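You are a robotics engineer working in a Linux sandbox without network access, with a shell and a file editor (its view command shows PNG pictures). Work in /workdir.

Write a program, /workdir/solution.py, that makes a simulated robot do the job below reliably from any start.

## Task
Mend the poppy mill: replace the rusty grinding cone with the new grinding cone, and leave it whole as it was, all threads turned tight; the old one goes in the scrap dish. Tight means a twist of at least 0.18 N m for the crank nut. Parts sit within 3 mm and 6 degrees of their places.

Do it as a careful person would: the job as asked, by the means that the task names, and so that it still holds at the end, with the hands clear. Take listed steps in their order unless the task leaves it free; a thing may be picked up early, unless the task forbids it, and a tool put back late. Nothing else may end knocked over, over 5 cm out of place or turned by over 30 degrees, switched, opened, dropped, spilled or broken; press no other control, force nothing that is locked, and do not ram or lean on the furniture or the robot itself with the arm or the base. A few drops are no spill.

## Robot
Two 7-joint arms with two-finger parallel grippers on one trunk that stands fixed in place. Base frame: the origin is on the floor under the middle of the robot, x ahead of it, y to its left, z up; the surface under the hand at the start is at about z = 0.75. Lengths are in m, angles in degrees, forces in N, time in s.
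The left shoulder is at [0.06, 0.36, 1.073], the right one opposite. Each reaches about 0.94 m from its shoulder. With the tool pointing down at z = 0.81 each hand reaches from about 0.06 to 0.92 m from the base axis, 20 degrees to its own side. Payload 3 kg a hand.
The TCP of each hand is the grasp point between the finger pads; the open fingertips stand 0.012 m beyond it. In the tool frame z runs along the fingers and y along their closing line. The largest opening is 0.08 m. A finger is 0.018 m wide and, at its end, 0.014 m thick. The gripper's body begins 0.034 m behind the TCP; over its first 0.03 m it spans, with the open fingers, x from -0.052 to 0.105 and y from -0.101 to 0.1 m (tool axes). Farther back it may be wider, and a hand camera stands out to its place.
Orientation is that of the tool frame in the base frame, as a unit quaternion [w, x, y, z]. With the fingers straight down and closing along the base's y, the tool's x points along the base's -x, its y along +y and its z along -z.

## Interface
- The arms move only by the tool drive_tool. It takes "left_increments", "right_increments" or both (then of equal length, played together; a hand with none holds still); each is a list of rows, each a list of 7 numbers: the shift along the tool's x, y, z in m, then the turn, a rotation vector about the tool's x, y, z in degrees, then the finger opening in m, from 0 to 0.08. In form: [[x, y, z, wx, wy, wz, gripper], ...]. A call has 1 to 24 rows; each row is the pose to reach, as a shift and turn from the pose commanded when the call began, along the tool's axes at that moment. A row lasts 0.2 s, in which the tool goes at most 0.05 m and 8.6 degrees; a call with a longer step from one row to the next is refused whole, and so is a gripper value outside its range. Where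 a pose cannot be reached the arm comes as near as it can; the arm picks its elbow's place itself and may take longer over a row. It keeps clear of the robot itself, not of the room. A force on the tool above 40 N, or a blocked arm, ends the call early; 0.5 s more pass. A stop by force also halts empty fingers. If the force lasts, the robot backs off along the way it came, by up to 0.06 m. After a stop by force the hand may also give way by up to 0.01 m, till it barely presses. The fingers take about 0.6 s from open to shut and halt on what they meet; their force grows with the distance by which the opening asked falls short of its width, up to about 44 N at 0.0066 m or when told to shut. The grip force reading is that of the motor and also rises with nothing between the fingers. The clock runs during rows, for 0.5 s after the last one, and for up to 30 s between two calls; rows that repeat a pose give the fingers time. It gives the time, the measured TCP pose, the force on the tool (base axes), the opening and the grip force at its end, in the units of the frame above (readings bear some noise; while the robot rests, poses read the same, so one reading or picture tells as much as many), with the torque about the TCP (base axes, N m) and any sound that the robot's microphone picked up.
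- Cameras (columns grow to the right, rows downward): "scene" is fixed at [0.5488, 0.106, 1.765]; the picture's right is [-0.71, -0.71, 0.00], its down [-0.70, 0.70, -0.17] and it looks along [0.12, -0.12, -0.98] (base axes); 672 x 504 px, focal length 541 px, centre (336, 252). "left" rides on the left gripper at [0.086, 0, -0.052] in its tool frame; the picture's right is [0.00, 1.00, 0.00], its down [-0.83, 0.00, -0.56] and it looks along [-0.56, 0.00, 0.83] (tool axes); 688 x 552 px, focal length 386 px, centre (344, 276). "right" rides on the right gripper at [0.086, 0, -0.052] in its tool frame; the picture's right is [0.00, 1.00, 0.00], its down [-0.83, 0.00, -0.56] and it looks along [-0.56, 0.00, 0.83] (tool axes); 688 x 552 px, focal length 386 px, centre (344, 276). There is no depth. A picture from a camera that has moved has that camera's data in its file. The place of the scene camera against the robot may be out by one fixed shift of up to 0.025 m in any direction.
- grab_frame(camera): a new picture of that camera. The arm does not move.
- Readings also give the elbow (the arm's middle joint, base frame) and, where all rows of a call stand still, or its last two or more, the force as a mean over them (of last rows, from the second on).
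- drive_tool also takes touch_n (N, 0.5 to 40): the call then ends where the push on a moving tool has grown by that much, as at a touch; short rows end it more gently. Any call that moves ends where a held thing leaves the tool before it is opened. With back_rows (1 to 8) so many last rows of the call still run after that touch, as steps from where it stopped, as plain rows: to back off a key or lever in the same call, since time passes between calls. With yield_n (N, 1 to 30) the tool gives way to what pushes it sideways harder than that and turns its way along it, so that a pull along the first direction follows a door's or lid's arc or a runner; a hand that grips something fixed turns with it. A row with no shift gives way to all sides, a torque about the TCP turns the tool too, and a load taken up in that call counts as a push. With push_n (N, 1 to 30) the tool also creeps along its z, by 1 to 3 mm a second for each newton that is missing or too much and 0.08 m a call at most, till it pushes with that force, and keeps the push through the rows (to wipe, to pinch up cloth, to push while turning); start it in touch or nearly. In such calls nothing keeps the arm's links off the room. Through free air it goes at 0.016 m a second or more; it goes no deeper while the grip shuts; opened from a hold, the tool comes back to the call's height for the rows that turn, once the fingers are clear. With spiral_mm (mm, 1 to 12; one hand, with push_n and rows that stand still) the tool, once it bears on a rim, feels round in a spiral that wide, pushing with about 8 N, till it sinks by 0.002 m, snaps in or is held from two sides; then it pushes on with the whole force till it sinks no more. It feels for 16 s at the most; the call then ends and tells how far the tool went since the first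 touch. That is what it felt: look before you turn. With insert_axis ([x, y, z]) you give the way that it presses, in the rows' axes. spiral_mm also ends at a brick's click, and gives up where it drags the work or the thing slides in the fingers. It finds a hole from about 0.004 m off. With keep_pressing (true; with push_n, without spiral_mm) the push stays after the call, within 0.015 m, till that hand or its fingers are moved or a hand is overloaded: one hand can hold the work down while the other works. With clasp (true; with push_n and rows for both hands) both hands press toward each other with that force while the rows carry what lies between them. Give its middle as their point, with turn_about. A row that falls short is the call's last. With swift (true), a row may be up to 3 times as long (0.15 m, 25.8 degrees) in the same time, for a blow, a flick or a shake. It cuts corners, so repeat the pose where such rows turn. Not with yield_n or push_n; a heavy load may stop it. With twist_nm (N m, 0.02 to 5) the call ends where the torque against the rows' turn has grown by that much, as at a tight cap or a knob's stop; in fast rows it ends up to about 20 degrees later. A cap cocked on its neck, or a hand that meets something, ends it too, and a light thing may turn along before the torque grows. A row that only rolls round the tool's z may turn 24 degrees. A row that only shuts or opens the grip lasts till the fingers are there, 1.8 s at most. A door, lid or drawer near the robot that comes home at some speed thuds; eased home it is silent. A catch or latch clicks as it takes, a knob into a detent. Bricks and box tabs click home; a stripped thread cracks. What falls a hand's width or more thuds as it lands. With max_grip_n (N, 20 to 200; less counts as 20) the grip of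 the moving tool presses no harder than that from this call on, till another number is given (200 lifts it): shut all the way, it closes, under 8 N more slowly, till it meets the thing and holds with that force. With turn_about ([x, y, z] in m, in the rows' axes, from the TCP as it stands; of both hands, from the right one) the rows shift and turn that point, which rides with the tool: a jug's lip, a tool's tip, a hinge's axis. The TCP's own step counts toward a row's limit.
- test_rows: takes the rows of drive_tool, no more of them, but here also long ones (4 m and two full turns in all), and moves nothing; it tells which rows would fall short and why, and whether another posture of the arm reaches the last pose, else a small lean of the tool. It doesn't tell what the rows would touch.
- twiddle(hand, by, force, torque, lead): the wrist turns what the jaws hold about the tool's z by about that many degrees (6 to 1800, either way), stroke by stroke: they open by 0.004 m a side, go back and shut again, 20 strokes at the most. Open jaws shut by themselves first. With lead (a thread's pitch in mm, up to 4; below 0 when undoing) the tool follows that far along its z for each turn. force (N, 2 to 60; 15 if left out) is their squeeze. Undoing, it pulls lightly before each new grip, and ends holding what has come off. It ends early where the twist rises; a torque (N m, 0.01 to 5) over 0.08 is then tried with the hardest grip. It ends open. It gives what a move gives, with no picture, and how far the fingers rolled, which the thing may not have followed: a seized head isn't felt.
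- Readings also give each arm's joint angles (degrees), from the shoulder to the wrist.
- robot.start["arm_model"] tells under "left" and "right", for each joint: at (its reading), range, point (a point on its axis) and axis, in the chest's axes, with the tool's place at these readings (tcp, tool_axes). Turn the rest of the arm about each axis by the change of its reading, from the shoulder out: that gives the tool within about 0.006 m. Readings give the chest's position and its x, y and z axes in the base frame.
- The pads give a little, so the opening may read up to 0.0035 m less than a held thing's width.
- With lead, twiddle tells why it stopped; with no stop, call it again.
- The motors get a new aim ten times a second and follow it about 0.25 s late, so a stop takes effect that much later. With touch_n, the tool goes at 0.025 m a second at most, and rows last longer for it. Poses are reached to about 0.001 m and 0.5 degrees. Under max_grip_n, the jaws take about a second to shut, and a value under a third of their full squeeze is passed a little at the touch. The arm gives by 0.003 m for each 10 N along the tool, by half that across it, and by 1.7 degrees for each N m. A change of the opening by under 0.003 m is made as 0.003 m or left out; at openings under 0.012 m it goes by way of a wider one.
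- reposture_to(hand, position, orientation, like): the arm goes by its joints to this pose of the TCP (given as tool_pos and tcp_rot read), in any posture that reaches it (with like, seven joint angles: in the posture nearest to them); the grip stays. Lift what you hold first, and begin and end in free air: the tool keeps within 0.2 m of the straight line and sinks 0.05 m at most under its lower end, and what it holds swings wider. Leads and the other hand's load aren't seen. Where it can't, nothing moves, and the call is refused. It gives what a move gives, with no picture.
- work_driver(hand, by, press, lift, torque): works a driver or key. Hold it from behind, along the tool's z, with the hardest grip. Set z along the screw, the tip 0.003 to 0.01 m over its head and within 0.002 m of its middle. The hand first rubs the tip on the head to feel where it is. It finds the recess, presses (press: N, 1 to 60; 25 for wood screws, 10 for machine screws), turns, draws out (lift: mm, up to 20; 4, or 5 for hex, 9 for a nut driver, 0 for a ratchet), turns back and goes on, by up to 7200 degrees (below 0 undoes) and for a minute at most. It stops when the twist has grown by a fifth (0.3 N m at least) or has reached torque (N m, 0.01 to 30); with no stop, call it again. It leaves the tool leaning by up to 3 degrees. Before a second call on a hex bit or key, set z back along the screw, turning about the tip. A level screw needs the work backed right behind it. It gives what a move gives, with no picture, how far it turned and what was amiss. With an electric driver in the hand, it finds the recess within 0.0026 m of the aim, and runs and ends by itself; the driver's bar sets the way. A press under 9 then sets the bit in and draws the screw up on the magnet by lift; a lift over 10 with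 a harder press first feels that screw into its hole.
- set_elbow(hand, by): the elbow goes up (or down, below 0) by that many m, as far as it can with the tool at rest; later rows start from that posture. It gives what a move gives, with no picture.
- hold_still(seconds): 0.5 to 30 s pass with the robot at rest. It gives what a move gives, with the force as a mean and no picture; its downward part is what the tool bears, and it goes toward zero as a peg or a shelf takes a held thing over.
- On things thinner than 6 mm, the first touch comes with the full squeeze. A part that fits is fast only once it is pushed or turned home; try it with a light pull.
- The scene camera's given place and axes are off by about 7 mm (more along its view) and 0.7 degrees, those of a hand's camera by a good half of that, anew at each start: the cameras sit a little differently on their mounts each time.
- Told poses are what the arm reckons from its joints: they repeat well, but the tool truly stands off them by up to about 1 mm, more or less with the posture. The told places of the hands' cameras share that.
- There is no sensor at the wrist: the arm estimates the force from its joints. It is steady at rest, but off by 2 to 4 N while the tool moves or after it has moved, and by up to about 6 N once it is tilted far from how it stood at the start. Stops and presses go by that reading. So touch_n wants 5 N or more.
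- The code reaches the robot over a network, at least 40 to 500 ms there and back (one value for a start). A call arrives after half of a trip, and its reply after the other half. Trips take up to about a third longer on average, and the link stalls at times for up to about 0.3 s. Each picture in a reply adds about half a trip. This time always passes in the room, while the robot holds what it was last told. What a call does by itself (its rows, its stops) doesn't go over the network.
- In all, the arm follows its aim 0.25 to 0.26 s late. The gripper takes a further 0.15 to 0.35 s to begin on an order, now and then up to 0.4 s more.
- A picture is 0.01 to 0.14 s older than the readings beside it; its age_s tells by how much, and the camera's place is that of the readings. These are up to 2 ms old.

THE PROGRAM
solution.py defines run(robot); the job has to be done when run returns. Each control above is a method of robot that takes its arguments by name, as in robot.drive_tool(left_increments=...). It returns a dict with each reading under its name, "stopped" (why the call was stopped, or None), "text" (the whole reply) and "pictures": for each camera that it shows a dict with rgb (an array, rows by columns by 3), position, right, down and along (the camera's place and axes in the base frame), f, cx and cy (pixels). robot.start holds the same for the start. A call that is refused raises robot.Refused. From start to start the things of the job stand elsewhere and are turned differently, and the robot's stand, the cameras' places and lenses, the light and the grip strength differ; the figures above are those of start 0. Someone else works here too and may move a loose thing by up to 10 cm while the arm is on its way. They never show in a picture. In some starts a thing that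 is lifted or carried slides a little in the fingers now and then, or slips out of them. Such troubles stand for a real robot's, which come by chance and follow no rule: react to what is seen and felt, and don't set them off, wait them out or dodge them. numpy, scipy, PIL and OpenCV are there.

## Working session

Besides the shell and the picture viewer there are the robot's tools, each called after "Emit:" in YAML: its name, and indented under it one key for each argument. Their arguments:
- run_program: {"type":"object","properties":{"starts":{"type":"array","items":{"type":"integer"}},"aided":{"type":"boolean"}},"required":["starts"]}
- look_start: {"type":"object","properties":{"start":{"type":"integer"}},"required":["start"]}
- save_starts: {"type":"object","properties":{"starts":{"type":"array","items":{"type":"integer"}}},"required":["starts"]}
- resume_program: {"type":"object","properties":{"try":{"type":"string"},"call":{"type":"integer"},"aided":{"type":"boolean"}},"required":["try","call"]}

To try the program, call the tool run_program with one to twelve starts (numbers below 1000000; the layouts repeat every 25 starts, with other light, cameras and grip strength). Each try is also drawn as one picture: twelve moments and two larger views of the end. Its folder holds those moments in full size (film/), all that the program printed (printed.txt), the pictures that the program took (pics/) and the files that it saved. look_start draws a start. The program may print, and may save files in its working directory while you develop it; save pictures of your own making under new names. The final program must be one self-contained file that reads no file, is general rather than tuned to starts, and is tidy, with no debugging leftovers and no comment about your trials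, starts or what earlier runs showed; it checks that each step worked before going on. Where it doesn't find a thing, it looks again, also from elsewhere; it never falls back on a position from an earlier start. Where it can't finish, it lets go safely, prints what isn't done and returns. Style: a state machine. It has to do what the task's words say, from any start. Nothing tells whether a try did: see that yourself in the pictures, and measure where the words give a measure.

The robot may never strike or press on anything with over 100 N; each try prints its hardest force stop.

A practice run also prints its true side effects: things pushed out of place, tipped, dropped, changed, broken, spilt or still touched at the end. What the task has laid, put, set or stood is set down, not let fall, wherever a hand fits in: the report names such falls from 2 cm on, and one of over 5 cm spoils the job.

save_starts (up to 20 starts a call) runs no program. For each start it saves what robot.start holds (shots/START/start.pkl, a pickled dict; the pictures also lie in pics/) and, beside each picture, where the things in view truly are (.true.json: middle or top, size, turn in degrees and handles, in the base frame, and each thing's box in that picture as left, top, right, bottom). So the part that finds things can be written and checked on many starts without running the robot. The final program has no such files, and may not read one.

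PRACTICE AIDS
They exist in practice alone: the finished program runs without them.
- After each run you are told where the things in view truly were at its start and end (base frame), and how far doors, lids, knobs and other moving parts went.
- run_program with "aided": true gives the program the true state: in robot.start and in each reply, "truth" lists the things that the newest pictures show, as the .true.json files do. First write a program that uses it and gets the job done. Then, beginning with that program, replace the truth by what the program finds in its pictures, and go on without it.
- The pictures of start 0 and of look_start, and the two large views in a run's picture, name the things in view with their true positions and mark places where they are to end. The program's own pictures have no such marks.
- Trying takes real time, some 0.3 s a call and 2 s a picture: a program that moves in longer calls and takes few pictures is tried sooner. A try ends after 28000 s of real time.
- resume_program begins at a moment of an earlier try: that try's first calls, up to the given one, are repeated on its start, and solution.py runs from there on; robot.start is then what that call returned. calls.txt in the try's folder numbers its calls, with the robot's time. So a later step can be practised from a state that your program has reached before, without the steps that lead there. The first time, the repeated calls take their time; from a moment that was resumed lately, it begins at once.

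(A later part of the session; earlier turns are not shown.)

```bash
cd /workdir/dev/src; cat 00_head* 10_geom* 20_shape* 30_view*
```

```text
"""Mends the poppy mill: a new grinding cone goes in, the rusty one goes to the scrap dish.

Things are found by fitting edge models of them to the pictures. A state machine takes the parts off and puts
them back one by one; it looks before each grasp and each fit, and checks each step before the next.
"""

import copy
import itertools

import cv2
import numpy as np
from scipy.spatial.transform import Rotation

MM = 0.001
UP = np.array([0.0, 0.0, 1.0])


# ---------------------------------------------------------------- geometry

def vec(*values):
    return np.array(values, float)


def unit(v):
    return v / max(np.linalg.norm(v), 1e-12)


def span(a, b):
    """Distance between two places, seen from above."""
    return float(np.hypot(a[0] - b[0], a[1] - b[1]))


def wrap(degrees, period=360.0):
    return (degrees + period / 2) % period - period / 2


def turn(rotvec):
    """Rotation matrix of a rotation vector in degrees."""
    return cv2.Rodrigues(np.radians(np.asarray(rotvec, float)))[0]


def turn_of(matrix):
    return Rotation.from_matrix(matrix).as_rotvec(degrees=True)


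def about_z(degrees):
    return turn([0, 0, degrees])


def angle_between(a, b):
    return float(np.degrees(np.arctan2(np.linalg.norm(np.cross(a, b)), a @ b)))


def swing(a, b):
    """The shortest rotation that takes the direction a to b."""
    axis = np.cross(a, b)
    if np.linalg.norm(axis) < 1e-9:
        axis = np.cross(a, [0.36, 0.8, 0.48])
    return turn(unit(axis) * angle_between(a, b))


def grid(*axes):
    return np.stack(np.meshgrid(*axes, indexing="ij"), axis=-1).reshape(-1, len(axes)).astype(float)


def ticks(half, step):
    n = int(round(half / step))
    return np.arange(-n, n + 1) * step


class Pose:
    def __init__(self, p=(0, 0, 0), R=None):
        self.p = np.array(p, float)
        self.R = np.eye(3) if R is None else np.array(R, float)

    def __matmul__(self, other):
        return Pose(self.p + self.R @ other.p, self.R @ other.R)

    def __call__(self, points):
        return np.asarray(points, float) @ self.R.T + self.p

    def inverse(self):
        return Pose(-self.R.T @ self.p, self.R.T)

    def shifted(self, by):
        return Pose(self.p + by, self.R)

    def raised(self, by):
        return self.shifted(UP * by)

    def at_height(self, z):
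        return self.raised(z - self.p[2])

    def turned(self, degrees):
        """Turned about the vertical through its origin."""
        return Pose(self.p, about_z(degrees) @ self.R)

    def nudged(self, step):
        """Shifted (m) and turned (degrees) along and about its own axes."""
        return self @ Pose(step[:3], turn(step[3:6]))

    @property
    def axis(self):
        return self.R[:, 2]

    @property
    def yaw(self):
        x = swing(self.axis, UP) @ self.R[:, 0]
        return float(np.degrees(np.arctan2(x[1], x[0])))

    @property
    def tilt(self):
        return angle_between(self.axis, UP)


# ---------------------------------------------------------------- shapes (built in mm, kept in m)

class Shape:
    """A rigid thing: the edges that pictures show of it, and the convex solids that it fills."""

    def __init__(self):
        self.points, self.tangents, self.weights = np.zeros((0, 3)), np.zeros((0, 3)), np.zeros(0)
        self.normals, self.offsets, self.firsts = np.zeros((0, 3)), np.zeros(0), []
        self.rounds = []

    def edges(self, points, tangents, weight):
        self.points = np.vstack([self.points, points * MM])
        self.tangents = np.vstack([self.tangents, np.broadcast_to(tangents, points.shape)])
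        self.weights = np.append(self.weights, np.full(len(points), float(weight)))
        return self

    def circle(self, r, z, n, at=(0, 0), arc=(0, 360), weight=1):
        a = np.radians(arc[0] + (np.arange(n) + 0.5) * (arc[1] - arc[0]) / n)
        points = np.c_[at[0] + r * np.cos(a), at[1] + r * np.sin(a), np.full(n, z)]
        return self.edges(points, np.c_[-np.sin(a), np.cos(a), np.zeros(n)], weight)

    def line(self, a, b, n, weight=1):
        a, b = vec(*a), vec(*b)
        return self.edges(a + np.outer((np.arange(n) + 0.5) / n, b - a), unit(b - a), weight)

    def rectangle(self, half_x, half_y, z, n, corner, weight=1):
        for s in (-1, 1):
            self.line((corner - half_x, s * half_y, z), (half_x - corner, s * half_y, z), n, weight)
            self.line((s * half_x, corner - half_y, z), (s * half_x, half_y - corner, z), n, weight)
        return self

    def solid(self, normals, offsets):
        lengths = np.linalg.norm(normals, axis=1)
        self.firsts.append(len(self.offsets))
        self.normals = np.vstack([self.normals, normals / lengths[:, None]])
        self.offsets = np.append(self.offsets, offsets / lengths * MM)
        return self

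    def box(self, a, b):
        return self.solid(np.vstack([np.eye(3), -np.eye(3)]), np.r_[np.maximum(a, b), -np.minimum(a, b)])

    def round(self, r0, z0, r1, z1, n=0, at=(0, 0), weight=1):
        """A solid of revolution, with n edge points on each side of its outline."""
        slope = (r1 - r0) / (z1 - z0)
        a = np.radians(np.arange(0, 360, 22.5))
        sides = np.c_[np.cos(a), np.sin(a), np.full(len(a), -slope)]
        if n:
            self.rounds.append((r0 * MM, z0 * MM, r1 * MM, z1 * MM, n, vec(*at) * MM, weight))
        return self.solid(np.vstack([sides, UP, -UP]), np.r_[0.98 * r0 - slope * z0 + sides[:, :2] @ at, z1, -z0])

    def wall(self, r0, z0, r1, z1, thickness):
        """A round wall, hollow within; the radii are those of its inner face."""
        slope = (r1 - r0) / (z1 - z0)
        for a in np.arange(0, 360, 22.5):
            faces = [vec(-1, 0, slope), vec(1, 0, -slope), vec(-0.2, 1, 0), vec(-0.2, -1, 0), UP, -UP]
            inner = r0 - slope * z0
            self.solid(np.array(faces) @ about_z(a).T, vec(-inner, inner + thickness, 0, 0, z1, -z0))
        return self

    def distance(self, points):
        """Distance of each point from the solids, on the safe side; below zero within them."""
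        return np.maximum.reduceat(points @ self.normals.T - self.offsets, self.firsts, axis=1).min(axis=1)

    def last_hit(self, starts, ends):
        """How far along each line (0 to 1) it last leaves a solid; 0 where it meets none."""
        room = self.offsets - 0.3 * MM - starts @ self.normals.T
        rate = (ends - starts) @ self.normals.T
        t = room / np.where(np.abs(rate) < 1e-12, 1e-12, rate)
        enter = np.maximum.reduceat(np.where(rate < -1e-12, t, 0), self.firsts, axis=1)
        leave = np.minimum.reduceat(np.where(rate >= -1e-12, t, 1), self.firsts, axis=1)
        return np.where(np.maximum(enter, 0) < leave, np.minimum(leave, 1), 0).max(axis=1)

    def hides(self, points, eye):
        return self.last_hit(points, eye) > 0 if self.firsts else np.zeros(len(points), bool)

    def outline(self, eye):
        """Points, tangents and weights of the edges that an eye sees; all in the shape's own frame."""
        points, tangents, weights = [self.points], [self.tangents], [self.weights]
        for r0, z0, r1, z1, n, at, weight in self.rounds:
            away = eye[:2] - at
            cosine = (r0 + (r1 - r0) / (z1 - z0) * (eye[2] - z0)) / max(np.linalg.norm(away), 1e-9)
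            for s in (-1, 1) if abs(cosine) < 0.9 else ():
                a = np.arctan2(away[1], away[0]) + s * np.arccos(cosine)
                out = vec(np.cos(a), np.sin(a))
                low, high = np.r_[at + r0 * out, z0], np.r_[at + r1 * out, z1]
                points.append(low + np.outer((np.arange(n) + 0.5) / n, high - low))
                tangents.append(np.tile(unit(high - low), (n, 1)))
                weights.append(np.full(n, float(weight)))
        points = np.vstack(points)
        seen = ~self.hides(points, eye)
        return points[seen], np.vstack(tangents)[seen], np.concatenate(weights)[seen]


def pad_edges(gap):
    """The dark finger pads in the tool's frame, as the hand's camera sees them."""
    shape = Shape()
    for s in (-1, 1):
        y = s * (gap / 2 / MM + vec(1.5, 2, 6.5, 7.88, 8.98))
        shape.line((9.89, y[1], 8.65), (9.89, y[3], 8.65), 8).line((9.89, y[4], -4), (9.89, y[4], 8), 10)
        shape.line((7, y[3], -6.22), (-6, y[3], -6.22), 10).line((-7.4, y[0], -6.22), (-7.4, y[2], -6.22), 8)
        shape.line((9.89, y[1], -6.22), (9.89, y[2], -6.22), 4, 0.5)
    return shape


def finger_boxes(gap):
    """Opposite corners (mm) of the boxes that the fingers fill in the tool's frame."""
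    half = gap / 2 / MM
    return [(vec(-8.5, s * (half + inner), low), vec(10.5, s * (half + outer), high)) for s in (-1, 1)
            for inner, outer, low, high in ((0, 14.5, -7, 9.5), (8, 26, -20, -6), (14, 32, -34, -20))]


def fingers_shape(gap):
    """The room that the fingers take up, with points all over them."""
    shape, half = Shape(), gap / 2 / MM
    for s in (-1, 1):
        for inner, outer, low, high in ((0, 14, -7, 12), (8, 24, -20, -7), (14, 30, -34, -20)):
            a, b = vec(-9, s * (half + inner), low), vec(9, s * (half + outer), high)
            shape.box(a, b).edges(grid(np.linspace(a[0], b[0], 3), np.linspace(a[1], b[1], 3), [high]), UP, 0)
    return shape


def palm_shape():
    shape = Shape().box((-52, -101, -150), (105, 101, -34))
    return shape.edges(grid(np.linspace(-52, 105, 7), np.linspace(-101, 101, 9), [-34, -64]), UP, 0)


def mill_shape():
    """The mill without its loose parts: origin under the spindle, x toward the crank's side of the bridge."""
    shape = Shape().circle(57.93, 104.93, 56).circle(54.85, 104.93, 56).circle(57.98, 99.3, 56)
    shape.rectangle(74.85, 74.85, 7.4, 8, 8, 0.5).rectangle(61.85, 61.85, 58, 8, 8, 0.5)
    shape.box((-74, -74, 0), (74, 74, 7.4)).box((-61.5, -61.5, 0), (61.5, 61.5, 58)).round(26, 58, 26, 76)
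    shape.wall(23.8, 76, 55.2, 101, 3).wall(55.2, 99.6, 55.2, 105, 1.5).round(4, 60, 4, 140)
    for s in (-1, 1):
        shape.box((s * 58, -8, 98), (s * 76, 8, 105)).round(3, 105, 2, 114, at=(s * 67, 0))
        shape.line((s * 76, -8, 105), (s * 76, 8, 105), 3, 0).circle(1.7, 114, 2, (s * 67, 0), weight=0)
    return shape.circle(2.7, 140, 8, weight=0)


def dish_shape():
    shape = Shape().rectangle(54.6, 54.6, 17, 10, 16).rectangle(51.8, 51.8, 17.6, 10, 16, 0.5)
    for k, at in enumerate(((39, 39), (-39, 39), (-39, -39), (39, -39))):
        shape.circle(15.6, 17, 4, at, (90 * k, 90 * k + 90))
    for s in (-1, 1):
        shape.box((s * 52, -50, 0), (s * 54, 50, 17)).box((-50, s * 52, 0), (50, s * 54, 17))
    return shape.box((-50, -50, 0), (50, 50, 4))


def cone_shape():
    shape = Shape().circle(8.35, 44, 28).circle(9, 43.2, 20).circle(4.5, 43.6, 20).circle(12, 22, 20).circle(21, 0.2, 36)
    return shape.round(8.97, 22, 8.97, 43.2, 8).round(9, 43.2, 8.4, 43.85).round(21, 0.2, 12, 22, 4, weight=0.5)


def bridge_shape():
    shape = Shape().circle(4.45, 9, 16).circle(4.45, 0, 16).box((-67, -11, 0), (67, 11, 9))
    for s in (-1, 1):
        for z in (0, 9):
            shape.line((-66, s * 11.05, z), (66, s * 11.05, z), 16, 0.6)
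            shape.circle(11, z, 10, (s * 67, 0), (-90 * s, 180 - 90 * s)).circle(3.45, z, 12, (s * 67, 0))
        shape.round(11, 0, 11, 9, at=(s * 67, 0))
    return shape


def crank_shape():
    shape = Shape().circle(10.35, 14, 32).circle(11, 13.2, 24).circle(4.5, 13.6, 16).circle(11, 0.5, 24)
    shape.round(11, 0.5, 11, 13.2, 4).round(11, 13.2, 10.4, 13.85).box((10, -6.5, 0.3), (89, 6.5, 4))
    for s in (-1, 1):
        shape.line((13, s * 7, 3.8), (70, s * 7, 3.8), 14).line((13, s * 5.75, 5), (70, s * 5.75, 5), 7)
    shape.circle(11.8, 13, 8, (82, 0), weight=0).circle(11.8, 35, 8, (82, 0), weight=0).circle(7, 0.3, 4, (82, 0), weight=0)
    shape.circle(7.7, 42, 16, (82, 0)).round(11.8, 13, 11.8, 35, 7, (82, 0))
    return shape.round(11.8, 35, 7.8, 42, 2, (82, 0)).round(7.5, 6, 11.8, 13, 2, (82, 0))


def nut_shape():
    shape = Shape().circle(13.72, 16, 36).circle(4.25, 16, 16).circle(13.8, 6, 36).circle(4.25, 0, 16)
    return shape.round(13.75, 6, 13.75, 16, 4).round(11, 0, 13.75, 6, 2).circle(11, 0, 24, weight=0.5)


PALM, MILL, DISH = palm_shape(), mill_shape(), dish_shape()
CONE, BRIDGE, CRANK, NUT = cone_shape(), bridge_shape(), crank_shape(), nut_shape()
BOARD = Shape().rectangle(340, 165, -1, 16, 10).box((-340, -165, -12), (340, 165, -1))


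# ---------------------------------------------------------------- pictures

def sample(image, uv):
    """Bilinear look-up at pixel places of shape (rows, columns, 2); zero outside the picture."""
    uv = uv.astype(np.float32, copy=False)
    return np.concatenate([cv2.remap(image, uv[i:i + 30000], None, cv2.INTER_LINEAR) for i in range(0, len(uv), 30000)])


def told_camera(picture):
    u, _, v = np.linalg.svd(np.c_[picture["right"], picture["down"], picture["along"]])
    return Pose(picture["position"], u @ v)


class View:
    """One picture with its camera; that of a hand also knows where the tool and its fingers stood."""

    def __init__(self, picture, camera, tool=None, gap=0.0):
        self.rgb = np.asarray(picture["rgb"], np.float32)
        self.smooth = cv2.GaussianBlur(self.rgb, (0, 0), 0.7)
        self.camera, self.tool, self.gap = camera, tool, gap
        self.f = float(picture["f"])
        self.centre = vec(picture["cx"] - 0.5, picture["cy"] - 0.5)
        self.size = vec(self.rgb.shape[1], self.rgb.shape[0])
        self.free = np.ones(self.rgb.shape[:2], np.float32)
        self.bare, self.fields = self, {}

    def masked(self):
        """The same view with the fingers blanked out; it keeps this one as bare."""
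        view = copy.copy(self)
        view.bare, view.free, view.fields = self, self.free.copy(), {}
        for a, b in finger_boxes(self.gap):
            corners = self.project(self.tool(grid(*zip(a, b)) * MM))
            cv2.fillConvexPoly(view.free, cv2.convexHull(np.round(corners).astype(np.int32)), 0)
        return view

    def project(self, points, camera=None):
        camera = camera or self.camera
        q = (points - camera.p) @ camera.R
        return self.centre + self.f * q[..., :2] / np.maximum(q[..., 2:], 1e-3)

    def ground(self, uv, z):
        """Where the rays of these pixels meet the level plane at height z."""
        xy = (np.asarray(uv, float) - self.centre) / self.f
        rays = np.concatenate([xy, np.ones(xy.shape[:-1] + (1,))], axis=-1) @ self.camera.R.T
        return self.camera.p + rays * (z - self.camera.p[2]) / rays[..., 2:]

    def pixel(self, point):
        """The width that a pixel covers at that point."""
        return float(np.linalg.norm(point - self.camera.p)) / self.f

    def sees(self, points, others=()):
        uv = self.project(points)
        seen = ((uv > 3) & (uv < self.size - 4)).all(axis=1) & (sample(self.free, uv[None])[0] > 0.9)
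        for shape, pose in others:
            back = pose.inverse()
            seen &= ~shape.hides(back(points), back(self.camera.p))
        return seen

    def edges(self, shape, pose):
        """The shape's outline from here: points in its own frame, their pixels, pixel normals and weights."""
        points, tangents, weights = shape.outline(pose.inverse()(self.camera.p))
        uv = self.project(pose(points))
        along = self.project(pose(points + 0.1 * MM * tangents)) - uv
        along /= np.maximum(np.linalg.norm(along, axis=1, keepdims=True), 1e-9)
        return points, uv, np.c_[-along[:, 1], along[:, 0]], weights

    def field(self, blur):
        """Edge direction at each pixel as cosine and sine of twice its angle, fading where the edge is faint."""
        if 0 not in self.fields:
            image = np.log(cv2.GaussianBlur(self.rgb, (0, 0), 1.0) + 40)
            gx, gy = (cv2.Sobel(image, -1, *d, scale=0.125) for d in ((1, 0), (0, 1)))
            xx, yy, xy = (gx * gx).mean(axis=2), (gy * gy).mean(axis=2), (gx * gy).mean(axis=2)
            self.fields[0] = np.dstack([xx - yy, 2 * xy]) * (self.free / (xx + yy + 0.012 ** 2))[..., None]
        if blur not in self.fields:
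            self.fields[blur] = cv2.GaussianBlur(self.fields[0], (0, 0), blur)
        return self.fields[blur]

    def agreement(self, uv, normals, blur=0):
        """From -1 to 1 for each place: how well the picture shows an edge with that normal there."""
        field = sample(self.field(blur), uv)
        x, y = normals.astype(np.float32).T
        return field[..., 0] * (x * x - y * y) + field[..., 1] * (2 * x * y)

    def edge_offsets(self, uv, normals, reach):
        """Distance along each normal to the likeliest edge within reach, and how clear that edge is."""
        steps = np.arange(-reach - 1, reach + 1.01, 0.5)
        line = uv[:, None] + steps[None, :, None] * normals[:, None]
        side = np.c_[-normals[:, 1], normals[:, 0]][:, None]
        profile = sum(sample(self.smooth, line + k * side) for k in (-1.2, 0, 1.2)) / 3
        slope = np.linalg.norm(profile[:, 2:] - profile[:, :-2], axis=2)
        contrast = (slope / (profile[:, 1:-1].mean(axis=2) + 40))[:, 1:-1]
        middle = slope[:, 1:-1]
        clear = ((middle >= slope[:, :-2]) & (middle > slope[:, 2:])) * contrast / (contrast + 0.06)
        rows = np.arange(len(uv))
        best = (clear * np.exp(-0.5 * (steps[2:-2] / (0.8 * reach)) ** 2)).argmax(axis=1)
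        a, b, c = (slope[rows, best + k] for k in range(3))
        fraction = np.clip(0.5 * (a - c) / np.minimum(a - 2 * b + c, -1e-6), -0.5, 0.5)
        return steps[2:-2][best] + 0.5 * fraction, clear[rows, best] ** 2

    def colour(self, points, others=()):
        """The median colour at those of the points that are in sight, or None."""
        points = points[self.sees(points, others)]
        return np.median(sample(self.smooth, self.project(points)[None])[0], axis=0) if len(points) else None


def sweep(view, shape, pose, shifts, blur=0):
    """How well the shape's edges agree with the picture, for each shift of its pose."""
    points, _, normals, weights = view.edges(shape, pose)
    q = ((pose(points) - view.camera.p) @ view.camera.R).astype(np.float32)
    moves = (shifts @ view.camera.R).astype(np.float32)
    scale = np.float32(view.f) / np.maximum(q[:, 2] + moves[:, 2:], np.float32(1e-3))
    uv = np.dstack([(q[:, k] + moves[:, k:k + 1]) * scale + np.float32(view.centre[k]) for k in (0, 1)])
    return view.agreement(uv, normals, blur) @ (weights / max(weights.sum(), 1)).astype(np.float32)


def support(views, shape, pose, others=()):
    """From 0 to 1: how much of the shape's outline the pictures show at this pose."""
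    found = total = 0.0
    for view in views:
        points, uv, normals, weights = view.edges(shape, pose)
        seen = view.sees(pose(points), others)
        near = uv[None] + vec(-0.8, 0, 0.8)[:, None, None] * normals[None]
        found += np.clip(view.agreement(near, normals).max(axis=0), -0.3, 0.8) / 0.8 @ (weights * seen)
        total += max(weights @ seen, 0.6 * weights.sum())
    return found / max(total, 1e-9)


def adjust(poses, spreads, sightings, reaches):
    """Moves the poses till the pictures' edges fit; spreads tell how far each may be off (m, degrees).

    sightings(poses) lists what is seen as (view, camera, shape, pose, things in the way).
    """
    spreads = np.concatenate(spreads)
    free = np.flatnonzero(spreads)
    x = np.zeros(len(spreads))

    def moved(x):
        return [pose.nudged((x * spreads)[6 * i:6 * i + 6]) for i, pose in enumerate(poses)]

    for reach in reaches:
        probes = [sightings(moved(x + 0.01 * np.eye(len(x))[k])) for k in free]
        hessian, gradient = np.eye(len(free)), -x[free]
        for i, (view, camera, shape, pose, others) in enumerate(sightings(moved(x))):
            view.camera = camera
            edges = view.edges(shape, pose)
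            seen = view.sees(pose(edges[0]), others)
            if not seen.any():
                continue
            points, uv, normals, weights = (a[seen] for a in edges)
            offsets, clear = view.edge_offsets(uv, normals, reach)
            weights = 2 * weights * clear / (1 + (offsets / (0.4 * reach)) ** 2) ** 2
            slopes = np.array([((view.project(probe[i][3](points), probe[i][1]) - uv) * normals).sum(axis=1) / 0.01
                               for probe in probes])
            hessian += (slopes * weights) @ slopes.T
            gradient += (slopes * weights) @ offsets
        x[free] += np.linalg.solve(hessian, gradient)
    return moved(x)


def spread(level, height, tilt, yaw):
    return vec(level * MM, level * MM, height * MM, tilt, tilt, yaw)


def refine(views, shape, pose, spreads, others=(), reaches=(5, 4, 3, 2, 2), pivot=None):
    """The pose that fits the views best; it moves along and about the axes of the pivot."""
    pivot = pivot or Pose(pose.p)
    rest = pivot.inverse() @ pose
    return adjust([pivot], [spreads], lambda moved: [(v, v.camera, shape, moved[0] @ rest, others) for v in views],
                  reaches)[0] @ rest


def hunt(view, shape, poses, radius, keep, coarse=2.0):
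    """The best of the given poses, each shifted over the level within radius: a list of (score, pose)."""
    found = []
    for pose in poses:
        step = coarse * view.pixel(pose.p)
        tiles = int(np.ceil(radius / (45 * step)))
        half = radius / tiles
        shifts = grid(ticks(half, step), ticks(half, step), [0])
        for middle in grid(*2 * [np.linspace(half - radius, radius - half, tiles)], [0]):
            uv = view.project(pose.p + middle)
            if (uv < -130).any() or (uv > view.size + 130).any():
                continue
            scores = sweep(view, shape, pose.shifted(middle), shifts, coarse / 2 if coarse > 1.2 else 0)
            for _ in range(min(keep, 3)):
                best = scores.argmax()
                found.append((float(scores[best]), pose.shifted(middle + shifts[best])))
                scores[np.abs(shifts - shifts[best]).max(axis=1) < 4.5 * step] = -1
    return distinct(found, shape, keep, 4 * coarse * view.pixel(poses[0].p))


def distinct(found, shape, keep, apart):
    """The best finds that don't repeat each other."""
    kept, probe = [], shape.points[::max(1, len(shape.points) // 16)]
    for score, pose in sorted(found, key=lambda find: -find[0]):
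        if all(np.linalg.norm(pose(probe) - other(probe), axis=1).max() > apart for _, other in kept):
            kept.append((score, pose))
            if len(kept) == keep:
                break
    return kept
```

```bash
cd /workdir/dev/src; cat 40_find* 50_arm*
```

```text
# ---------------------------------------------------------------- finding things

def calibrate_eye(view):
    """The true place of a hand's camera in the tool's frame, from where it shows the finger pads."""
    pads, told = pad_edges(view.gap), view.camera
    shifts = grid(ticks(12 * MM, 0.6 * MM), ticks(12 * MM, 0.6 * MM), ticks(16 * MM, 1.6 * MM)) @ told.R.T
    shift = shifts[sweep(view, pads, view.tool, shifts, 1.2).argmax()]
    camera = adjust([told.shifted(-shift)], [spread(4, 4, 0.1, 0.4)],
                    lambda moved: [(view, moved[0], pads, view.tool, ())], (5, 4, 3, 2))[0]
    view.camera = camera
    return view.tool.inverse() @ camera, support([view], pads, view.tool)


def blobs(view, mask, z, width):
    """Places at height z where the mask fills a patch about that wide, the fullest first."""
    size = width / view.pixel(view.ground(view.centre, z))
    full = cv2.GaussianBlur(mask.astype(np.float32), (0, 0), size / 3)
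    rows, columns = np.nonzero((full >= cv2.dilate(full, np.ones((int(size), int(size))))) & (full > 0.15))
    order = np.argsort(-full[rows, columns])[:8]
    return view.ground(np.c_[columns, rows][order], z)


def fit_mill(view, guess, radius):
    """The whole mill near a guess: its pose, with x toward the crank's knob, and how well that fits."""
    rim = Shape().circle(57.9, 104.9, 48).circle(54.9, 104.9, 48, weight=0.5)
    pose = hunt(view, rim, [guess], radius, 1, 1.5)[0][1]
    pose = refine([view], rim, pose, spread(5, 10, 0, 0))
    shifts = grid(*2 * [ticks(2 * view.pixel(pose.p), view.pixel(pose.p))], [0])
    scores = {yaw: sum(sweep(view, shape, pose.turned(yaw).raised(z * MM), shifts, 1.0).max()
                       for shape, z in ((MILL, 0), (BRIDGE, 105), (CRANK, 114))) for yaw in range(0, 360, 3)}
    pose = pose.turned(max(scores, key=scores.get))
    pose = adjust([pose], [spread(5, 10, 0, 3)], lambda moved: whole_mill(view, view.camera, moved[0]), (4, 3, 2))[0]
    return pose, np.mean([support([view], *seen[2:]) for seen in whole_mill(view, view.camera, pose)])


def whole_mill(view, camera, mill):
    stack = [(MILL, mill), (BRIDGE, mill.raised(105 * MM)), (CRANK, mill.raised(114 * MM)), (NUT, mill.raised(128 * MM))]
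    return [(view, camera, shape, pose, stack[i + 1:]) for i, (shape, pose) in enumerate(stack)]


def find_mill(view, z):
    red, green, blue = view.smooth.transpose(2, 0, 1)
    places = blobs(view, (blue > 1.5 * red + 4) & (blue > 1.15 * green), z + 0.095, 0.11)
    fits = [fit_mill(view, Pose(place).at_height(z), 0.035) for place in places if in_workspace(place)]
    return max(fits, key=lambda fit: fit[1], default=(None, 0.0))


def measure_mill(views, eye, mill):
    """The hand's camera and the mill, fitted together to views from several sides."""
    def sightings(poses):
        seen = [(view.bare, view.tool @ poses[0], pad_edges(view.gap), view.tool, ()) for view in views]
        return seen + [sight for view in views for sight in whole_mill(view, view.tool @ poses[0], poses[1])[:2]]

    return adjust([eye, mill], [spread(1.5, 1.5, 0.1, 0.3), spread(5, 5, 0, 2)], sightings, (6, 4, 3, 2, 2))


def calibrate_scene(view, seen, mill):
    """The true place of the scene camera, which shows the mill as if it stood at seen."""
    camera = mill @ seen.inverse() @ view.camera
    return adjust([camera], [spread(4, 4, 0.2, 0.5)], lambda moved: whole_mill(view, moved[0], mill), (3, 2, 2))[0]


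def find_board(view, mill):
    pose = hunt(view, BOARD, [mill.turned(yaw) for yaw in ticks(3, 1)], 0.08, 1, 1.5)[0][1]
    return refine([view], BOARD, pose, spread(4, 0, 0, 1), reaches=(4, 3, 2))


def find_dish(view, z):
    pale = view.smooth.min(axis=2)
    white = (pale > 0.7 * view.smooth.max(axis=2)) & (pale > 0.8 * np.percentile(pale, 98))
    fits = [fit_dish(view, Pose(place).at_height(z), 0.03) for place in blobs(view, white, z + 0.01, 0.1)
            if in_workspace(place)]
    return max(fits, key=lambda fit: fit[1], default=(None, 0.0))


def fit_dish(view, guess, radius, others=()):
    fits = []
    for _, pose in hunt(view, DISH, [guess.turned(yaw) for yaw in range(-45, 45, 6)], radius, 3, 3.0):
        pose = refine([view], DISH, pose, spread(6, 4, 0, 4), others, (7, 5, 4, 3, 2))
        floor = view.colour(pose(grid(ticks(0.036, 0.012), ticks(0.036, 0.012), [0.004])), others)
        if floor is not None and floor.min() > max(0.55 * floor.max(), 90):
            fits.append((pose, support([view], DISH, pose, others)))
    return max(fits, key=lambda fit: fit[1], default=(None, 0.0))


def in_workspace(place):
    return 0.3 < place[0] < 1.0 and abs(place[1]) < 0.7


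# ---------------------------------------------------------------- the arms

FLIP = Pose(R=np.diag([-1.0, 1.0, -1.0]))
HAND_LENGTH, WRIST_OFFSET, ARM_LENGTH = 0.207, 0.088, 0.713
WRIST_RANGE = (-197, 103)


class Slipped(Exception):
    """The held part is no longer in the fingers."""


class Blocked(Exception):
    """A move met something, or fell short of its aim."""


class Stuck(Exception):
    """The job can't be taken further."""


def pointing_down(place, yaw):
    return Pose(place, about_z(yaw)) @ FLIP


def lean_of(tool):
    return (tool @ FLIP).tilt


def backed(tool, by):
    return tool.nudged(vec(0, 0, -by, 0, 0, 0))


class Arm:
    """One arm. aim is the pose last commanded, pose the one last measured; hold is the held part in the tool's frame."""

    def __init__(self, robot, side):
        self.robot, self.side = robot, side
        model = robot.start["arm_model"][side]
        self.shoulder = vec(*robot.start["chest position"]) + model["point"][0]
        self.roll_range = model["range"][-1]
        self.sense = float(np.sign(self.shoulder[1]))
        self.rest = pointing_down(vec(0.40, 0.46 * self.sense, 1.08), 0)
        self.read(robot.start)
        self.aim, self.opening = self.pose, min(self.gap, 0.08)
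        self.part = self.hold = self.eye = None
        self.mount = self.pose.inverse() @ told_camera(robot.start["pictures"][side])
        self.calibrate(robot.start["pictures"][side])

    def read(self, reply):
        w, x, y, z = reply[self.side + "_tcp_rot"]
        self.pose = Pose(reply[self.side + "_tool_pos"], Rotation.from_quat([x, y, z, w]).as_matrix())
        self.gap = reply[self.side + "_finger_gap"]
        self.twist = reply[self.side + "_wrist_torque"][2]
        self.wrist_angle = reply[self.side + "_joint angles"][-1]

    def calibrate(self, picture):
        eye, quality = calibrate_eye(View(picture, told_camera(picture), self.pose, self.gap))
        self.eye = eye if quality > 0.7 else None

    def look(self):
        picture = self.robot.grab_frame(camera=self.side)["pictures"][self.side]
        self.pose = told_camera(picture) @ self.mount.inverse()
        if self.eye is None:
            self.calibrate(picture)
        return View(picture, self.pose @ (self.eye or self.mount), self.pose, self.gap).masked()

    def bearing(self, place):
        return float(np.degrees(np.arctan2(place[1] - self.shoulder[1], place[0] - self.shoulder[0])))

    def wrist(self, tool):
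        """About where the last joint stands for this pose."""
        return wrap(self.sense * ((tool @ FLIP).yaw - self.bearing(tool.p)) + 45) - 45

    def reaches(self, tool):
        joint = backed(tool, HAND_LENGTH).p - self.shoulder
        along = joint @ tool.axis
        stretch = np.hypot(np.linalg.norm(joint - along * tool.axis) - WRIST_OFFSET, along)
        return 0.3 < stretch < ARM_LENGTH and WRIST_RANGE[0] < self.wrist(tool) < WRIST_RANGE[1]

    def within_reach(self, tool):
        """The pose, drawn in toward the shoulder if it lies too far out."""
        toward = unit((self.shoulder - tool.p) * (1, 1, 0))
        drawn = (tool.shifted(toward * by) for by in np.arange(0, 0.4, 2 * MM))
        return next((pose for pose in drawn if self.reaches(pose)), tool)

    def roll_room(self, way):
        """Degrees that the wrist can still roll: way is 1 for anticlockwise seen from above, else -1."""
        low, high = self.roll_range
        return (high - self.wrist_angle if way * self.sense > 0 else self.wrist_angle - low) - 9

    def between(self, start, end, shares):
        """Poses on the way, with the yaw going the way round that the wrist can."""
        a, b = start @ FLIP, end @ FLIP
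        yaw = self.sense * (self.wrist(end) - self.wrist(start)) + self.bearing(end.p) - self.bearing(start.p)
        leans = [turn_of(swing(UP, pose.axis)) for pose in (a, b)]
        return [Pose(a.p + t * (b.p - a.p), turn(leans[0] + t * (leans[1] - leans[0])) @ about_z(a.yaw + t * yaw)) @ FLIP
                for t in shares], abs(yaw) + np.linalg.norm(leans[1] - leans[0])

    def drive(self, rows, **options):
        """Plays rows of drive_tool; tells whether they were stopped."""
        start, last = self.aim, np.asarray(rows[-1], float)
        reply = self.robot.drive_tool(**{self.side + "_increments": np.asarray(rows, float).tolist()}, **options)
        self.read(reply)
        self.aim, self.opening = start.nudged(last), last[6]
        stopped, short = reply["stopped"] or "", "out of reach" in reply["text"]
        if "row's line" in stopped and np.linalg.norm(last[3:6]) < 0.01:
            way = unit(self.aim.p - start.p)
            self.aim = start.shifted(way * ((self.pose.p - start.p) @ way))
        elif stopped or short or "push_n" in options:
            short &= np.linalg.norm(self.pose.p - self.aim.p) > 3 * MM or \
                np.linalg.norm(turn_of(self.pose.R.T @ self.aim.R)) > 2
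            self.aim = self.pose
        if self.part and ("left the tool" in stopped or self.gap < 0.006):
            raise Slipped
        if short or stopped and not {"touch_n", "twist_nm", "push_n"} & set(options):
            raise Blocked
        return bool(stopped)

    def go(self, goal, step=0.04, opening=None, settle=0, **options):
        """A straight move, step metres to the row; tells whether it was stopped."""
        opening = self.opening if opening is None else opening
        angle = self.between(self.aim, goal, ())[1]
        n = int(max(np.linalg.norm(goal.p - self.aim.p) / step, angle / 8)) + 1
        poses = self.between(self.aim, goal, np.arange(1, n + 1) / n)[0] + [goal] * settle
        for i in range(0, len(poses), 21):
            steps = [self.aim.inverse() @ pose for pose in poses[i:i + 21]]
            if self.drive([np.r_[s.p, turn_of(s.R), opening] for s in steps], **options):
                return True
        return False

    def rise_to(self, z):
        if z > self.aim.p[2] + MM:
            self.go(self.within_reach(self.aim.at_height(z)))

    def place_exactly(self, goal):
        """A short move that also makes up for what the arm stands off its aim."""
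        offset = np.clip(self.aim.p - self.pose.p, -2 * MM, 2 * MM)
        self.go(goal.shifted(offset), 0.015, settle=1)

    def feel(self, shift, force=8, step=4 * MM):
        """Moves slowly till it touches something; tells how much of the way was left."""
        goal, left = self.aim.shifted(shift), np.linalg.norm(shift)
        while self.go(goal, step, touch_n=force):
            before, left = left, float((goal.p - self.aim.p) @ unit(shift))
            if before - left < 1.5 * MM or left < 4 * MM:
                return left
        return 0.0

    def grip(self, opening):
        self.drive([[0, 0, 0, 0, 0, 0, opening]])

    def let_go(self, opening):
        self.part = self.hold = None
        self.grip(opening)

    def roll_by(self, degrees, rise=0.0, pace=23.5, **options):
        """Rolls anticlockwise, seen from above, while rising; tells whether it was stopped."""
        n = int(abs(degrees) / pace) + 1
        return self.drive([[0, 0, -rise * k / n, 0, 0, -degrees * k / n, self.opening] for k in range(1, n + 1)], **options)

    def regrip(self, way, opening):
        """Opens the fingers, rolls back as far as the wrist goes that way, and shuts them again."""
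        degrees = way * self.roll_room(way)
        n = int(abs(degrees) / 23.5) + 1
        rows = [[0, 0, 0, 0, 0, -degrees * k / n, opening] for k in (*range(n + 1), n)]
        self.drive(rows + [rows[-1][:6] + [0.0]])
```

```bash
cd /workdir/dev/src; cat 60_plan* 65_rec* 68_search*
```

```text
# ---------------------------------------------------------------- the parts and where the hands fit in

SPINDLE_TIP = 0.140
BOARD_THICKNESS = 0.012
THREAD_PITCH = 1.25 * MM
HOVER = 0.045


class Part:
    """A loose part. Heights are over its own foot; seat is that of its foot on the mill."""

    def __init__(self, name, shape, seat, width, grip, depth, middle, period=None, colour=None):
        self.name, self.shape, self.period, self.colour = name, shape, period, colour
        self.seat, self.width, self.grip, self.depth = seat * MM, width * MM, grip * MM, depth * MM
        self.middle = vec(*middle) * MM
        self.pose = self.last_seen = None
        self.spurned = []


def make_parts():
    return (Part("crank nut", NUT, 128, 27.2, 14, 4, (0, 0, 9), None, lambda r, g, b: max(r, g, b) < 0.42),
            Part("crank", CRANK, 114, 22, 14, 5, (41, 0, 12), 360),
            Part("bearing bridge", BRIDGE, 105, 22, 10.5, 4, (0, 0, 4.5), 180),
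            Part("rusty grinding cone", CONE, 60, 18, 39, 10, (0, 0, 16), None, lambda r, g, b: r > 1.4 * g or r < 0.15),
            Part("new grinding cone", CONE, 60, 18, 39, 10, (0, 0, 16), None, lambda r, g, b: r < 1.75 * g))


def gap_between(shape, pose, others):
    """About the least distance between a shape and any of the others."""
    least, points, back = 1.0, pose(shape.points), pose.inverse()
    for other, at in others:
        theirs = at(other.points)
        if (theirs.min(axis=0) - points.max(axis=0))[:2].max() < 0.04 > (points.min(axis=0) - theirs.max(axis=0))[:2].max():
            least = min(least, other.distance(at.inverse()(points)).min(), shape.distance(back(theirs)).min())
    return least


class Bench:
    """What is known of the things on the table."""

    def __init__(self):
        self.parts = self.nut, self.crank, self.bridge, self.rusty, self.new = make_parts()
        self.mill = self.board = self.dish = None

    @property
    def table(self):
        return self.mill.p[2] - BOARD_THICKNESS

    def things(self, *without):
        fixed = [(MILL, self.mill), (BOARD, self.board), (DISH, self.dish)]
        loose = [(part.shape, part.pose) for part in self.parts if part not in without]
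        return [(shape, pose) for shape, pose in fixed + loose if pose]

    def home(self, part):
        return self.mill.raised(part.seat)

    def on_spindle(self, part):
        return bool(part.pose) and span(part.pose.p, self.mill.p) < 5 * MM and part.pose.tilt < 15 \
            and part.pose.p[2] < self.mill.p[2] + SPINDLE_TIP

    def at_home(self, part):
        home = self.home(part)
        return self.on_spindle(part) and abs(part.pose.p[2] - home.p[2]) < 2 * MM and part.pose.tilt < 4 \
            and (not part.period or abs(wrap(part.pose.yaw - home.yaw, part.period)) < 4)

    def in_dish(self, part):
        return np.abs(self.dish.inverse()(part.pose(part.middle))[:2]).max() < 0.04

    def clear_of_mill(self, part):
        return gap_between(part.shape, part.pose, [(MILL, self.mill)]) > 0.005

    def ground(self, place):
        """Height of the table, board or dish at a place."""
        if self.dish and np.abs(self.dish.inverse()(place)[:2]).max() < 0.05:
            return self.dish.p[2] + 4 * MM
        return self.mill.p[2] if (np.abs(self.board.inverse()(place)[:2]) < (0.34, 0.165)).all() else self.table

    def room(self, shape, pose, *without):
        return min(gap_between(shape, pose, self.things(*without)), pose(shape.points)[:, 2].min() - self.table)

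    def hand_room(self, tool, fingers, *without):
        return self.room(fingers, tool, *without), self.room(PALM, tool, *without)

    def travel_height(self, arm, goal, opening):
        """The lowest height at which the hand and its load pass clear of everything on the way."""
        bodies = [(PALM, Pose()), (fingers_shape(max(opening, arm.gap)), Pose())]
        bodies += [(arm.part.shape, arm.hold)] if arm.part else []
        angle = arm.between(arm.aim, goal, ())[1]
        n = int(max(span(arm.aim.p, goal.p) / 0.02, angle / 12)) + 2
        way = arm.between(arm.aim, goal, np.linspace(0, 1, n))[0]
        top = self.mill.p[2] + 0.22
        z = min(arm.aim.p[2], goal.p[2])
        for tool in way:
            while z < top and min(self.room(shape, tool.at_height(z) @ offset) for shape, offset in bodies) < 0.011:
                z += 0.005
        return z

    def fitting(self, arm):
        """Where the tool holds its part just over the spindle's tip, or None if the arm can't."""
        over = self.mill.raised(SPINDLE_TIP + 0.008)
        tools = [over.turned(yaw) @ arm.hold.inverse() for yaw in range(0, 360, arm.part.period or 10)]
        tools = [tool for tool in tools if arm.reaches(tool) and lean_of(tool) < 35]
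        return min(tools, key=lambda tool: abs(arm.wrist(tool) - arm.wrist(arm.aim)), default=None)

    def sinking(self, arm, tool, depth):
        """How much of that depth the tool can sink before the hand is in the way."""
        fingers = fingers_shape(arm.part.width + 0.010)
        while depth > 0 and min(self.hand_room(tool.raised(-depth), fingers)) < 1.2 * MM:
            depth -= 0.5 * MM
        return depth

    def grasp_choices(self, part):
        """Tool poses that close across the part, each with a cost for being askew."""
        pose = part.pose
        if part.period:
            closings = [pose.R[:, 1], -pose.R[:, 1]]
        else:
            closings = [pose.R @ about_z(yaw - pose.yaw)[:, 1] for yaw in range(0, 360, 15)]
            level = unit(np.cross(UP, pose.axis))
            closings += [level, -level] if pose.tilt > 8 else []
        for closing in closings:
            down = unit(closing * closing[2] - UP)
            straight = [-pose.axis] if pose.tilt < 40 else []
            for along in straight + [turn(closing * pitch) @ down for pitch in (-40, -30, -20, -10, 10, 20, 30, 40, 0)]:
                tool = Pose(pose(UP * part.grip), np.c_[np.cross(closing, along), closing, along])
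                if lean_of(tool) < 45:
                    yield 0.02 * lean_of(tool) + 0.05 * angle_between(-along, pose.axis), tool

    def plan_grasp(self, part, arms):
        """The best of the arms' grasps as (arm, tool pose, opening), or None; the first arm is preferred."""
        choices = []
        for cost, tool in self.grasp_choices(part):
            for rank, arm in enumerate(arms):
                if arm.reaches(tool) and arm.reaches(backed(tool, HOVER)) and not any(
                        arm is other and np.abs(tool.R - failed.R).max() < 0.15 for other, failed in part.spurned):
                    turning = abs(arm.wrist(tool) - arm.wrist(arm.aim)) / 600 + abs(arm.wrist(tool) + 20) / 500
                    fitting = part.period and not arm.reaches(self.home(part) @ part.pose.inverse() @ tool)
                    choices.append((cost + turning + 0.6 * rank + 1.5 * bool(fitting), arm, tool))
        best, least = None, np.inf
        for cost, arm, tool in sorted(choices, key=lambda choice: choice[0]):
            if cost >= least:
                break
            for extra, penalty in ((0.020, 0.0), (0.009, 0.5)):
                cleared = self.clear_grasp(part, tool, part.width + extra)
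                if cleared and cost + penalty + cleared[1] < least:
                    best, least = (arm, cleared[0], part.width + extra), cost + penalty + cleared[1]
        return best

    def clear_grasp(self, part, tool, opening):
        """The grasp drawn back till the hand is clear, and a cost for what it lacks in depth and room; or None."""
        fingers = fingers_shape(opening)
        back = 0.0
        while back <= part.depth:
            grasp = backed(tool, back)
            tips, palm = self.hand_room(grasp, fingers, part)
            lack = 1.2 * MM - min(tips, palm, gap_between(PALM, grasp, [(part.shape, part.pose)]))
            if lack <= 0:
                if min(min(self.hand_room(backed(grasp, d), fingers, part)) for d in (0.012, 0.025, 0.04)) <= 0:
                    return None
                return grasp, 80 * back + 60 * max(0.0, 0.012 - palm)
            back += lack + 0.1 * MM
        return None

    def parking(self, arm, worker, scene):
        """Where the tool sets its part down on the free table, upright if it can, within the worker's reach."""
        part, spots = arm.part, []
        places = grid(self.mill.p[0] - np.arange(0.19, 0.30, 0.02), self.mill.p[1] + ticks(0.26, 0.02), [self.table])
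        patch = grid(ticks(0.03, 0.01), ticks(0.03, 0.01), [0])
        colours = sample(scene.smooth, scene.project(places[:, None] + patch)) + 1
        tints = colours / colours.sum(axis=2, keepdims=True)
        odd = (np.abs(tints - np.median(tints, axis=(0, 1))).sum(axis=2) > 0.12).mean(axis=1)
        for place, strange in zip(places, odd):
            spots.append((span(place, self.mill.p) + 0.3 * strange - 0.15 * worker.sense * (place[1] - self.mill.p[1]), place))
        others = [(shape, pose) for shape, pose in self.things(part) if shape is not BOARD]
        for tilt in range(0, 181, 10):
            for _, place in sorted(spots, key=lambda spot: spot[0])[:None if tilt == 0 else 40]:
                for tool in self.set_downs(arm, part, place, tilt):
                    pose = tool @ arm.hold
                    if arm.reaches(tool) and arm.reaches(tool.raised(0.15)) \
                            and worker.reaches(pointing_down(tool.raised(0.1).p, worker.bearing(tool.p))) \
                            and gap_between(part.shape, pose, others) > 0.039 \
                            and gap_between(part.shape, pose, [(BOARD, self.board)]) > 0.025 \
                            and self.room(PALM, tool, part) > (0.012 if tilt == 0 else 0.004):
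                        return tool
        return None

    def set_downs(self, arm, part, place, tilt=0):
        """Tool poses that rest the held part on a place, with its axis leaning by tilt at the most."""
        held = arm.aim @ arm.hold
        natural = Pose(R=(pointing_down(place, 0) @ arm.hold).R)
        righted = Pose(R=turn(turn_of(swing(natural.axis, UP)) * max(0.0, 1 - tilt / max(natural.tilt, 1e-6))) @ natural.R)
        if part.period and righted.tilt < 30:
            yaws = [self.home(part).yaw - righted.yaw + d for d in (0, 180, 90, -90, 45, -45, 135, -135)]
        else:
            yaws = [(arm.aim @ FLIP).yaw] * (held.tilt < 10) + [arm.bearing(place) + d for d in (0, -90, 90, 180)]
        for yaw in yaws:
            pose = righted.turned(yaw)
            pose = pose.shifted(place - vec(*pose(part.middle)[:2], pose(part.shape.points)[:, 2].min()))
            tool = pose @ arm.hold.inverse()
            if lean_of(tool) < 42:
                yield tool

    def scrapping(self, arm):
        """Where the tool sets its part down in the dish, leaning out where the arm is too short; or None."""
        toward = unit((arm.shoulder - self.dish.p) * (1, 1, 0))
        for inward, lean in ((0, 0), (0.012, 0), (0.012, 5), (0.015, 10), (0.015, 15)):
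            place = self.dish.p + toward * inward + UP * (4 + 0.37 * lean) * MM
            for tool in self.set_downs(arm, arm.part, place):
                tool = Pose(place, turn(np.cross(UP, toward) * lean)) @ tool.shifted(-place)
                if arm.reaches(tool) and arm.reaches(tool.raised(0.05)) and self.room(PALM, tool, arm.part) > 0.008:
                    return tool
        return None


# ---------------------------------------------------------------- recognising the parts

SURE = 0.55


def has_colour(part, views, pose, others):
    """Whether the part's middle shows its colour at this pose."""
    core = pose(Shape().circle(7, part.middle[2] / MM, 12).points)
    for view in views if part.colour else ():
        colour = view.colour(core, others)
        if colour is not None and not part.colour(*(colour + 4) / np.percentile(view.rgb[::4, ::4], 95)):
            return False
    return True


def judge(part, views, pose, others):
    return support(views, part.shape, pose, others) - 0.3 * (not has_colour(part, views, pose, others))


def recognise(bench, part, views, guess, radius, loose=False):
    """The part near a guess of its pose: (how well it fits, pose). A loose guess may be off in height and tilt."""
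    others, found = bench.things(part), []
    guesses = [guess.turned(yaw) for yaw in (ticks(9, 1.5) if part.period else [0])]
    spreads = spread(4, 6, 6, 4) if loose else spread(4, 0.7, 0.7, 4)
    spreads[5] *= bool(part.period)
    for pose in [guess] + [pose for _, pose in hunt(views[-1], part.shape, guesses, radius, 3)]:
        pose = refine(views, part.shape, pose, spreads, others, pivot=Pose(pose(part.middle), pose.R))
        found.append((judge(part, views, pose, others), pose))
    return max(found, key=lambda find: find[0])


def recognise_on_spindle(bench, part, views):
    """The part at whatever height and turn it sits on the spindle: (how well it fits, pose)."""
    others, home, found = bench.things(part), bench.home(part), []
    heights = grid([0], [0], np.arange(-2 * MM, SPINDLE_TIP - part.seat + 2 * MM, 0.7 * MM))
    for yaw in np.arange(0, part.period or 1, 2):
        scores = sum(sweep(view, part.shape, home.turned(yaw), heights, 1.0) for view in views)
        found.append((scores.max(), home.turned(yaw).shifted(heights[scores.argmax()])))
    spreads = spread(0.5, 2, 1.5, 2 * bool(part.period))
    poses = [refine(views, part.shape, pose, spreads, others, (3, 2, 2))
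             for pose in [home] + [pose for _, pose in distinct(found, part.shape, 3, 2 * MM)]]
    return max(((judge(part, views, pose, others), pose) for pose in poses), key=lambda find: find[0])


def measure_hold(view, part, hold):
    """How the part sits in the fingers, where it last sat as hold: (how well it fits, hold)."""
    view, fingers = view.bare, [(fingers_shape(part.width + 1.5 * MM), view.tool)]
    pinched = UP * part.grip
    hold = hold.shifted(-hold(pinched) * (0, 1, 0))
    slides = grid(ticks(0.014, 0.5 * MM), [0], np.arange(-0.008, 0.016, 0.5 * MM))
    found = []
    for pitch in ticks(32, 4):
        swung = Pose(R=turn((0, pitch, 0))) @ hold
        scores = sweep(view, part.shape, view.tool @ swung, slides @ view.tool.R.T, 1.0)
        scores -= 0.001 * abs(pitch) + 3 * np.abs(slides[:, 0])
        found.append((scores.max(), swung.shifted(slides[scores.argmax()])))
    fits = []
    for _, guess in [(0, hold), found[len(found) // 2]] + distinct(found, part.shape, 3, 2 * MM):
        spreads = vec(1.5 * MM, 0.5 * MM, 0.3 * MM if guess is hold else MM, 0.4, 0.4, 1.5 * bool(part.period))
        pose = refine([view], part.shape, view.tool @ guess, spreads, fingers, (5, 3, 2, 2), view.tool)
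        new, quality = view.tool.inverse() @ pose, support([view], part.shape, pose, fingers)
        change = 0.006 * min(angle_between(new.axis, hold.axis), 12) + 6 * np.linalg.norm(new(pinched) - hold(pinched))
        fits.append((quality - change, quality, new))
    return max(fits, key=lambda fit: fit[0])[1:]


# ---------------------------------------------------------------- searching for a part that is lost

class Terrain:
    """The heights of what a part can come to rest on, around a place."""

    CELL, HALF = 2 * MM, 0.26

    def __init__(self, things, table, place):
        self.corner = place[:2] - self.HALF
        n = len(ticks(self.HALF, self.CELL))
        floor = grid(ticks(self.HALF, self.CELL), ticks(self.HALF, self.CELL), [table]) + place * (1, 1, 0)
        heights = np.zeros(len(floor))
        for shape, pose in things:
            corners, back = pose(shape.points), pose.inverse()
            near = ((floor > corners.min(axis=0) - 0.012) & (floor < corners.max(axis=0) + 0.012))[:, :2].all(axis=1)
            if near.any():
                tops = 0.3 * shape.last_hit(back(floor[near]), back(floor[near] + 0.3 * UP))
                heights[near] = np.maximum(heights[near], tops)
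        self.heights = (table + heights).reshape(n, n).T.astype(np.float32)

    def landings(self, points, places):
        """The places, each at the height at which points that are shifted there touch down."""
        cells = ((points[:, :2] - self.corner) / self.CELL).astype(np.float32) + (places[:, None, :2] / self.CELL).astype(np.float32)
        return np.c_[places[:, :2], (sample(self.heights, cells) - points[:, 2].astype(np.float32)).max(axis=1)]


def ways_to_lie(part, askew):
    """Turns in which the part lies on the flat, or else at any slant; its middle is at the origin."""
    if part.period:
        rolls = range(0, part.period, 30) if askew else range(0, part.period, 90)
        pitches = ticks(48, 12) if askew else [0]
        turns = [about_z(yaw) @ turn((0, pitch, 0)) @ turn((roll, 0, 0))
                 for yaw in range(0, part.period, 6 if askew else 3) for pitch in pitches for roll in rolls]
    else:
        tilts = range(15, 180, 15) if askew else (0, 90, 105, 180)
        turns = [about_z(yaw) @ turn((0, tilt, 0)) for tilt in tilts
                 for yaw in np.linspace(0, 360, 1 + int(26 * np.sin(np.radians(tilt))), endpoint=False)]
    return [Pose(-R @ part.middle, R) for R in turns]


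def spot(bench, part, view, place, radius, askew):
    """The likeliest poses of the part within radius of a place: a list of (how well it fits, pose)."""
    others = bench.things(part)
    spanning = (bench.crank.shape, bench.bridge.shape)
    grounds = [[thing for thing in others if thing[0] not in spanning]]
    grounds += [others] if askew and len(grounds[0]) < len(others) else []
    step = (5 if askew and part.period else 3) * view.pixel(place)
    places = grid(ticks(radius, step), ticks(radius, step), [0])
    places = places[np.linalg.norm(places, axis=1) <= radius] + place
    found = []
    for terrain in (Terrain(things, bench.table, place) for things in grounds):
        for way in ways_to_lie(part, askew):
            landings = terrain.landings(way(part.shape.points[::3]), places)
            start = way.shifted(landings[len(landings) // 2])
            scores = sweep(view, part.shape, start, landings - landings[len(landings) // 2], step / view.pixel(place) / 2)
            found.append((scores.max(), way.shifted(landings[scores.argmax()])))
    fits = []
    for _, pose in distinct(found, part.shape, 25, 6 * MM):
        pose = settle(part, [view], pose, others, askew)
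        fits.append((judge(part, [view], pose, others), pose))
    return distinct(fits, part.shape, 4, 6 * MM)


def settle(part, views, pose, others, askew):
    spreads = spread(4, 5, 6, 6) if askew else spread(4, 1, 1.5, 6)
    return refine(views, part.shape, pose, spreads, others, (8, 6, 4, 3, 2, 2), Pose(pose(part.middle)))


def changes(before, after, z, known):
    """Places at height z where the scene has changed, other than at known things; the clearest first."""
    ratio = np.log(cv2.GaussianBlur(after.rgb, (0, 0), 1.2) + 20) - np.log(cv2.GaussianBlur(before.rgb, (0, 0), 1.2) + 20)
    changed = (np.abs(ratio - np.median(ratio[::4, ::4], axis=(0, 1))).max(axis=2) > 0.14).astype(np.uint8)
    for shape, pose in known:
        outline = cv2.convexHull(np.round(after.project(pose(shape.points))).astype(np.int32))
        cv2.polylines(cv2.fillConvexPoly(changed, outline, 0), [outline], True, 0, 9)
    return [place for place in blobs(after, changed, z, 0.04) if in_workspace(place)]
```

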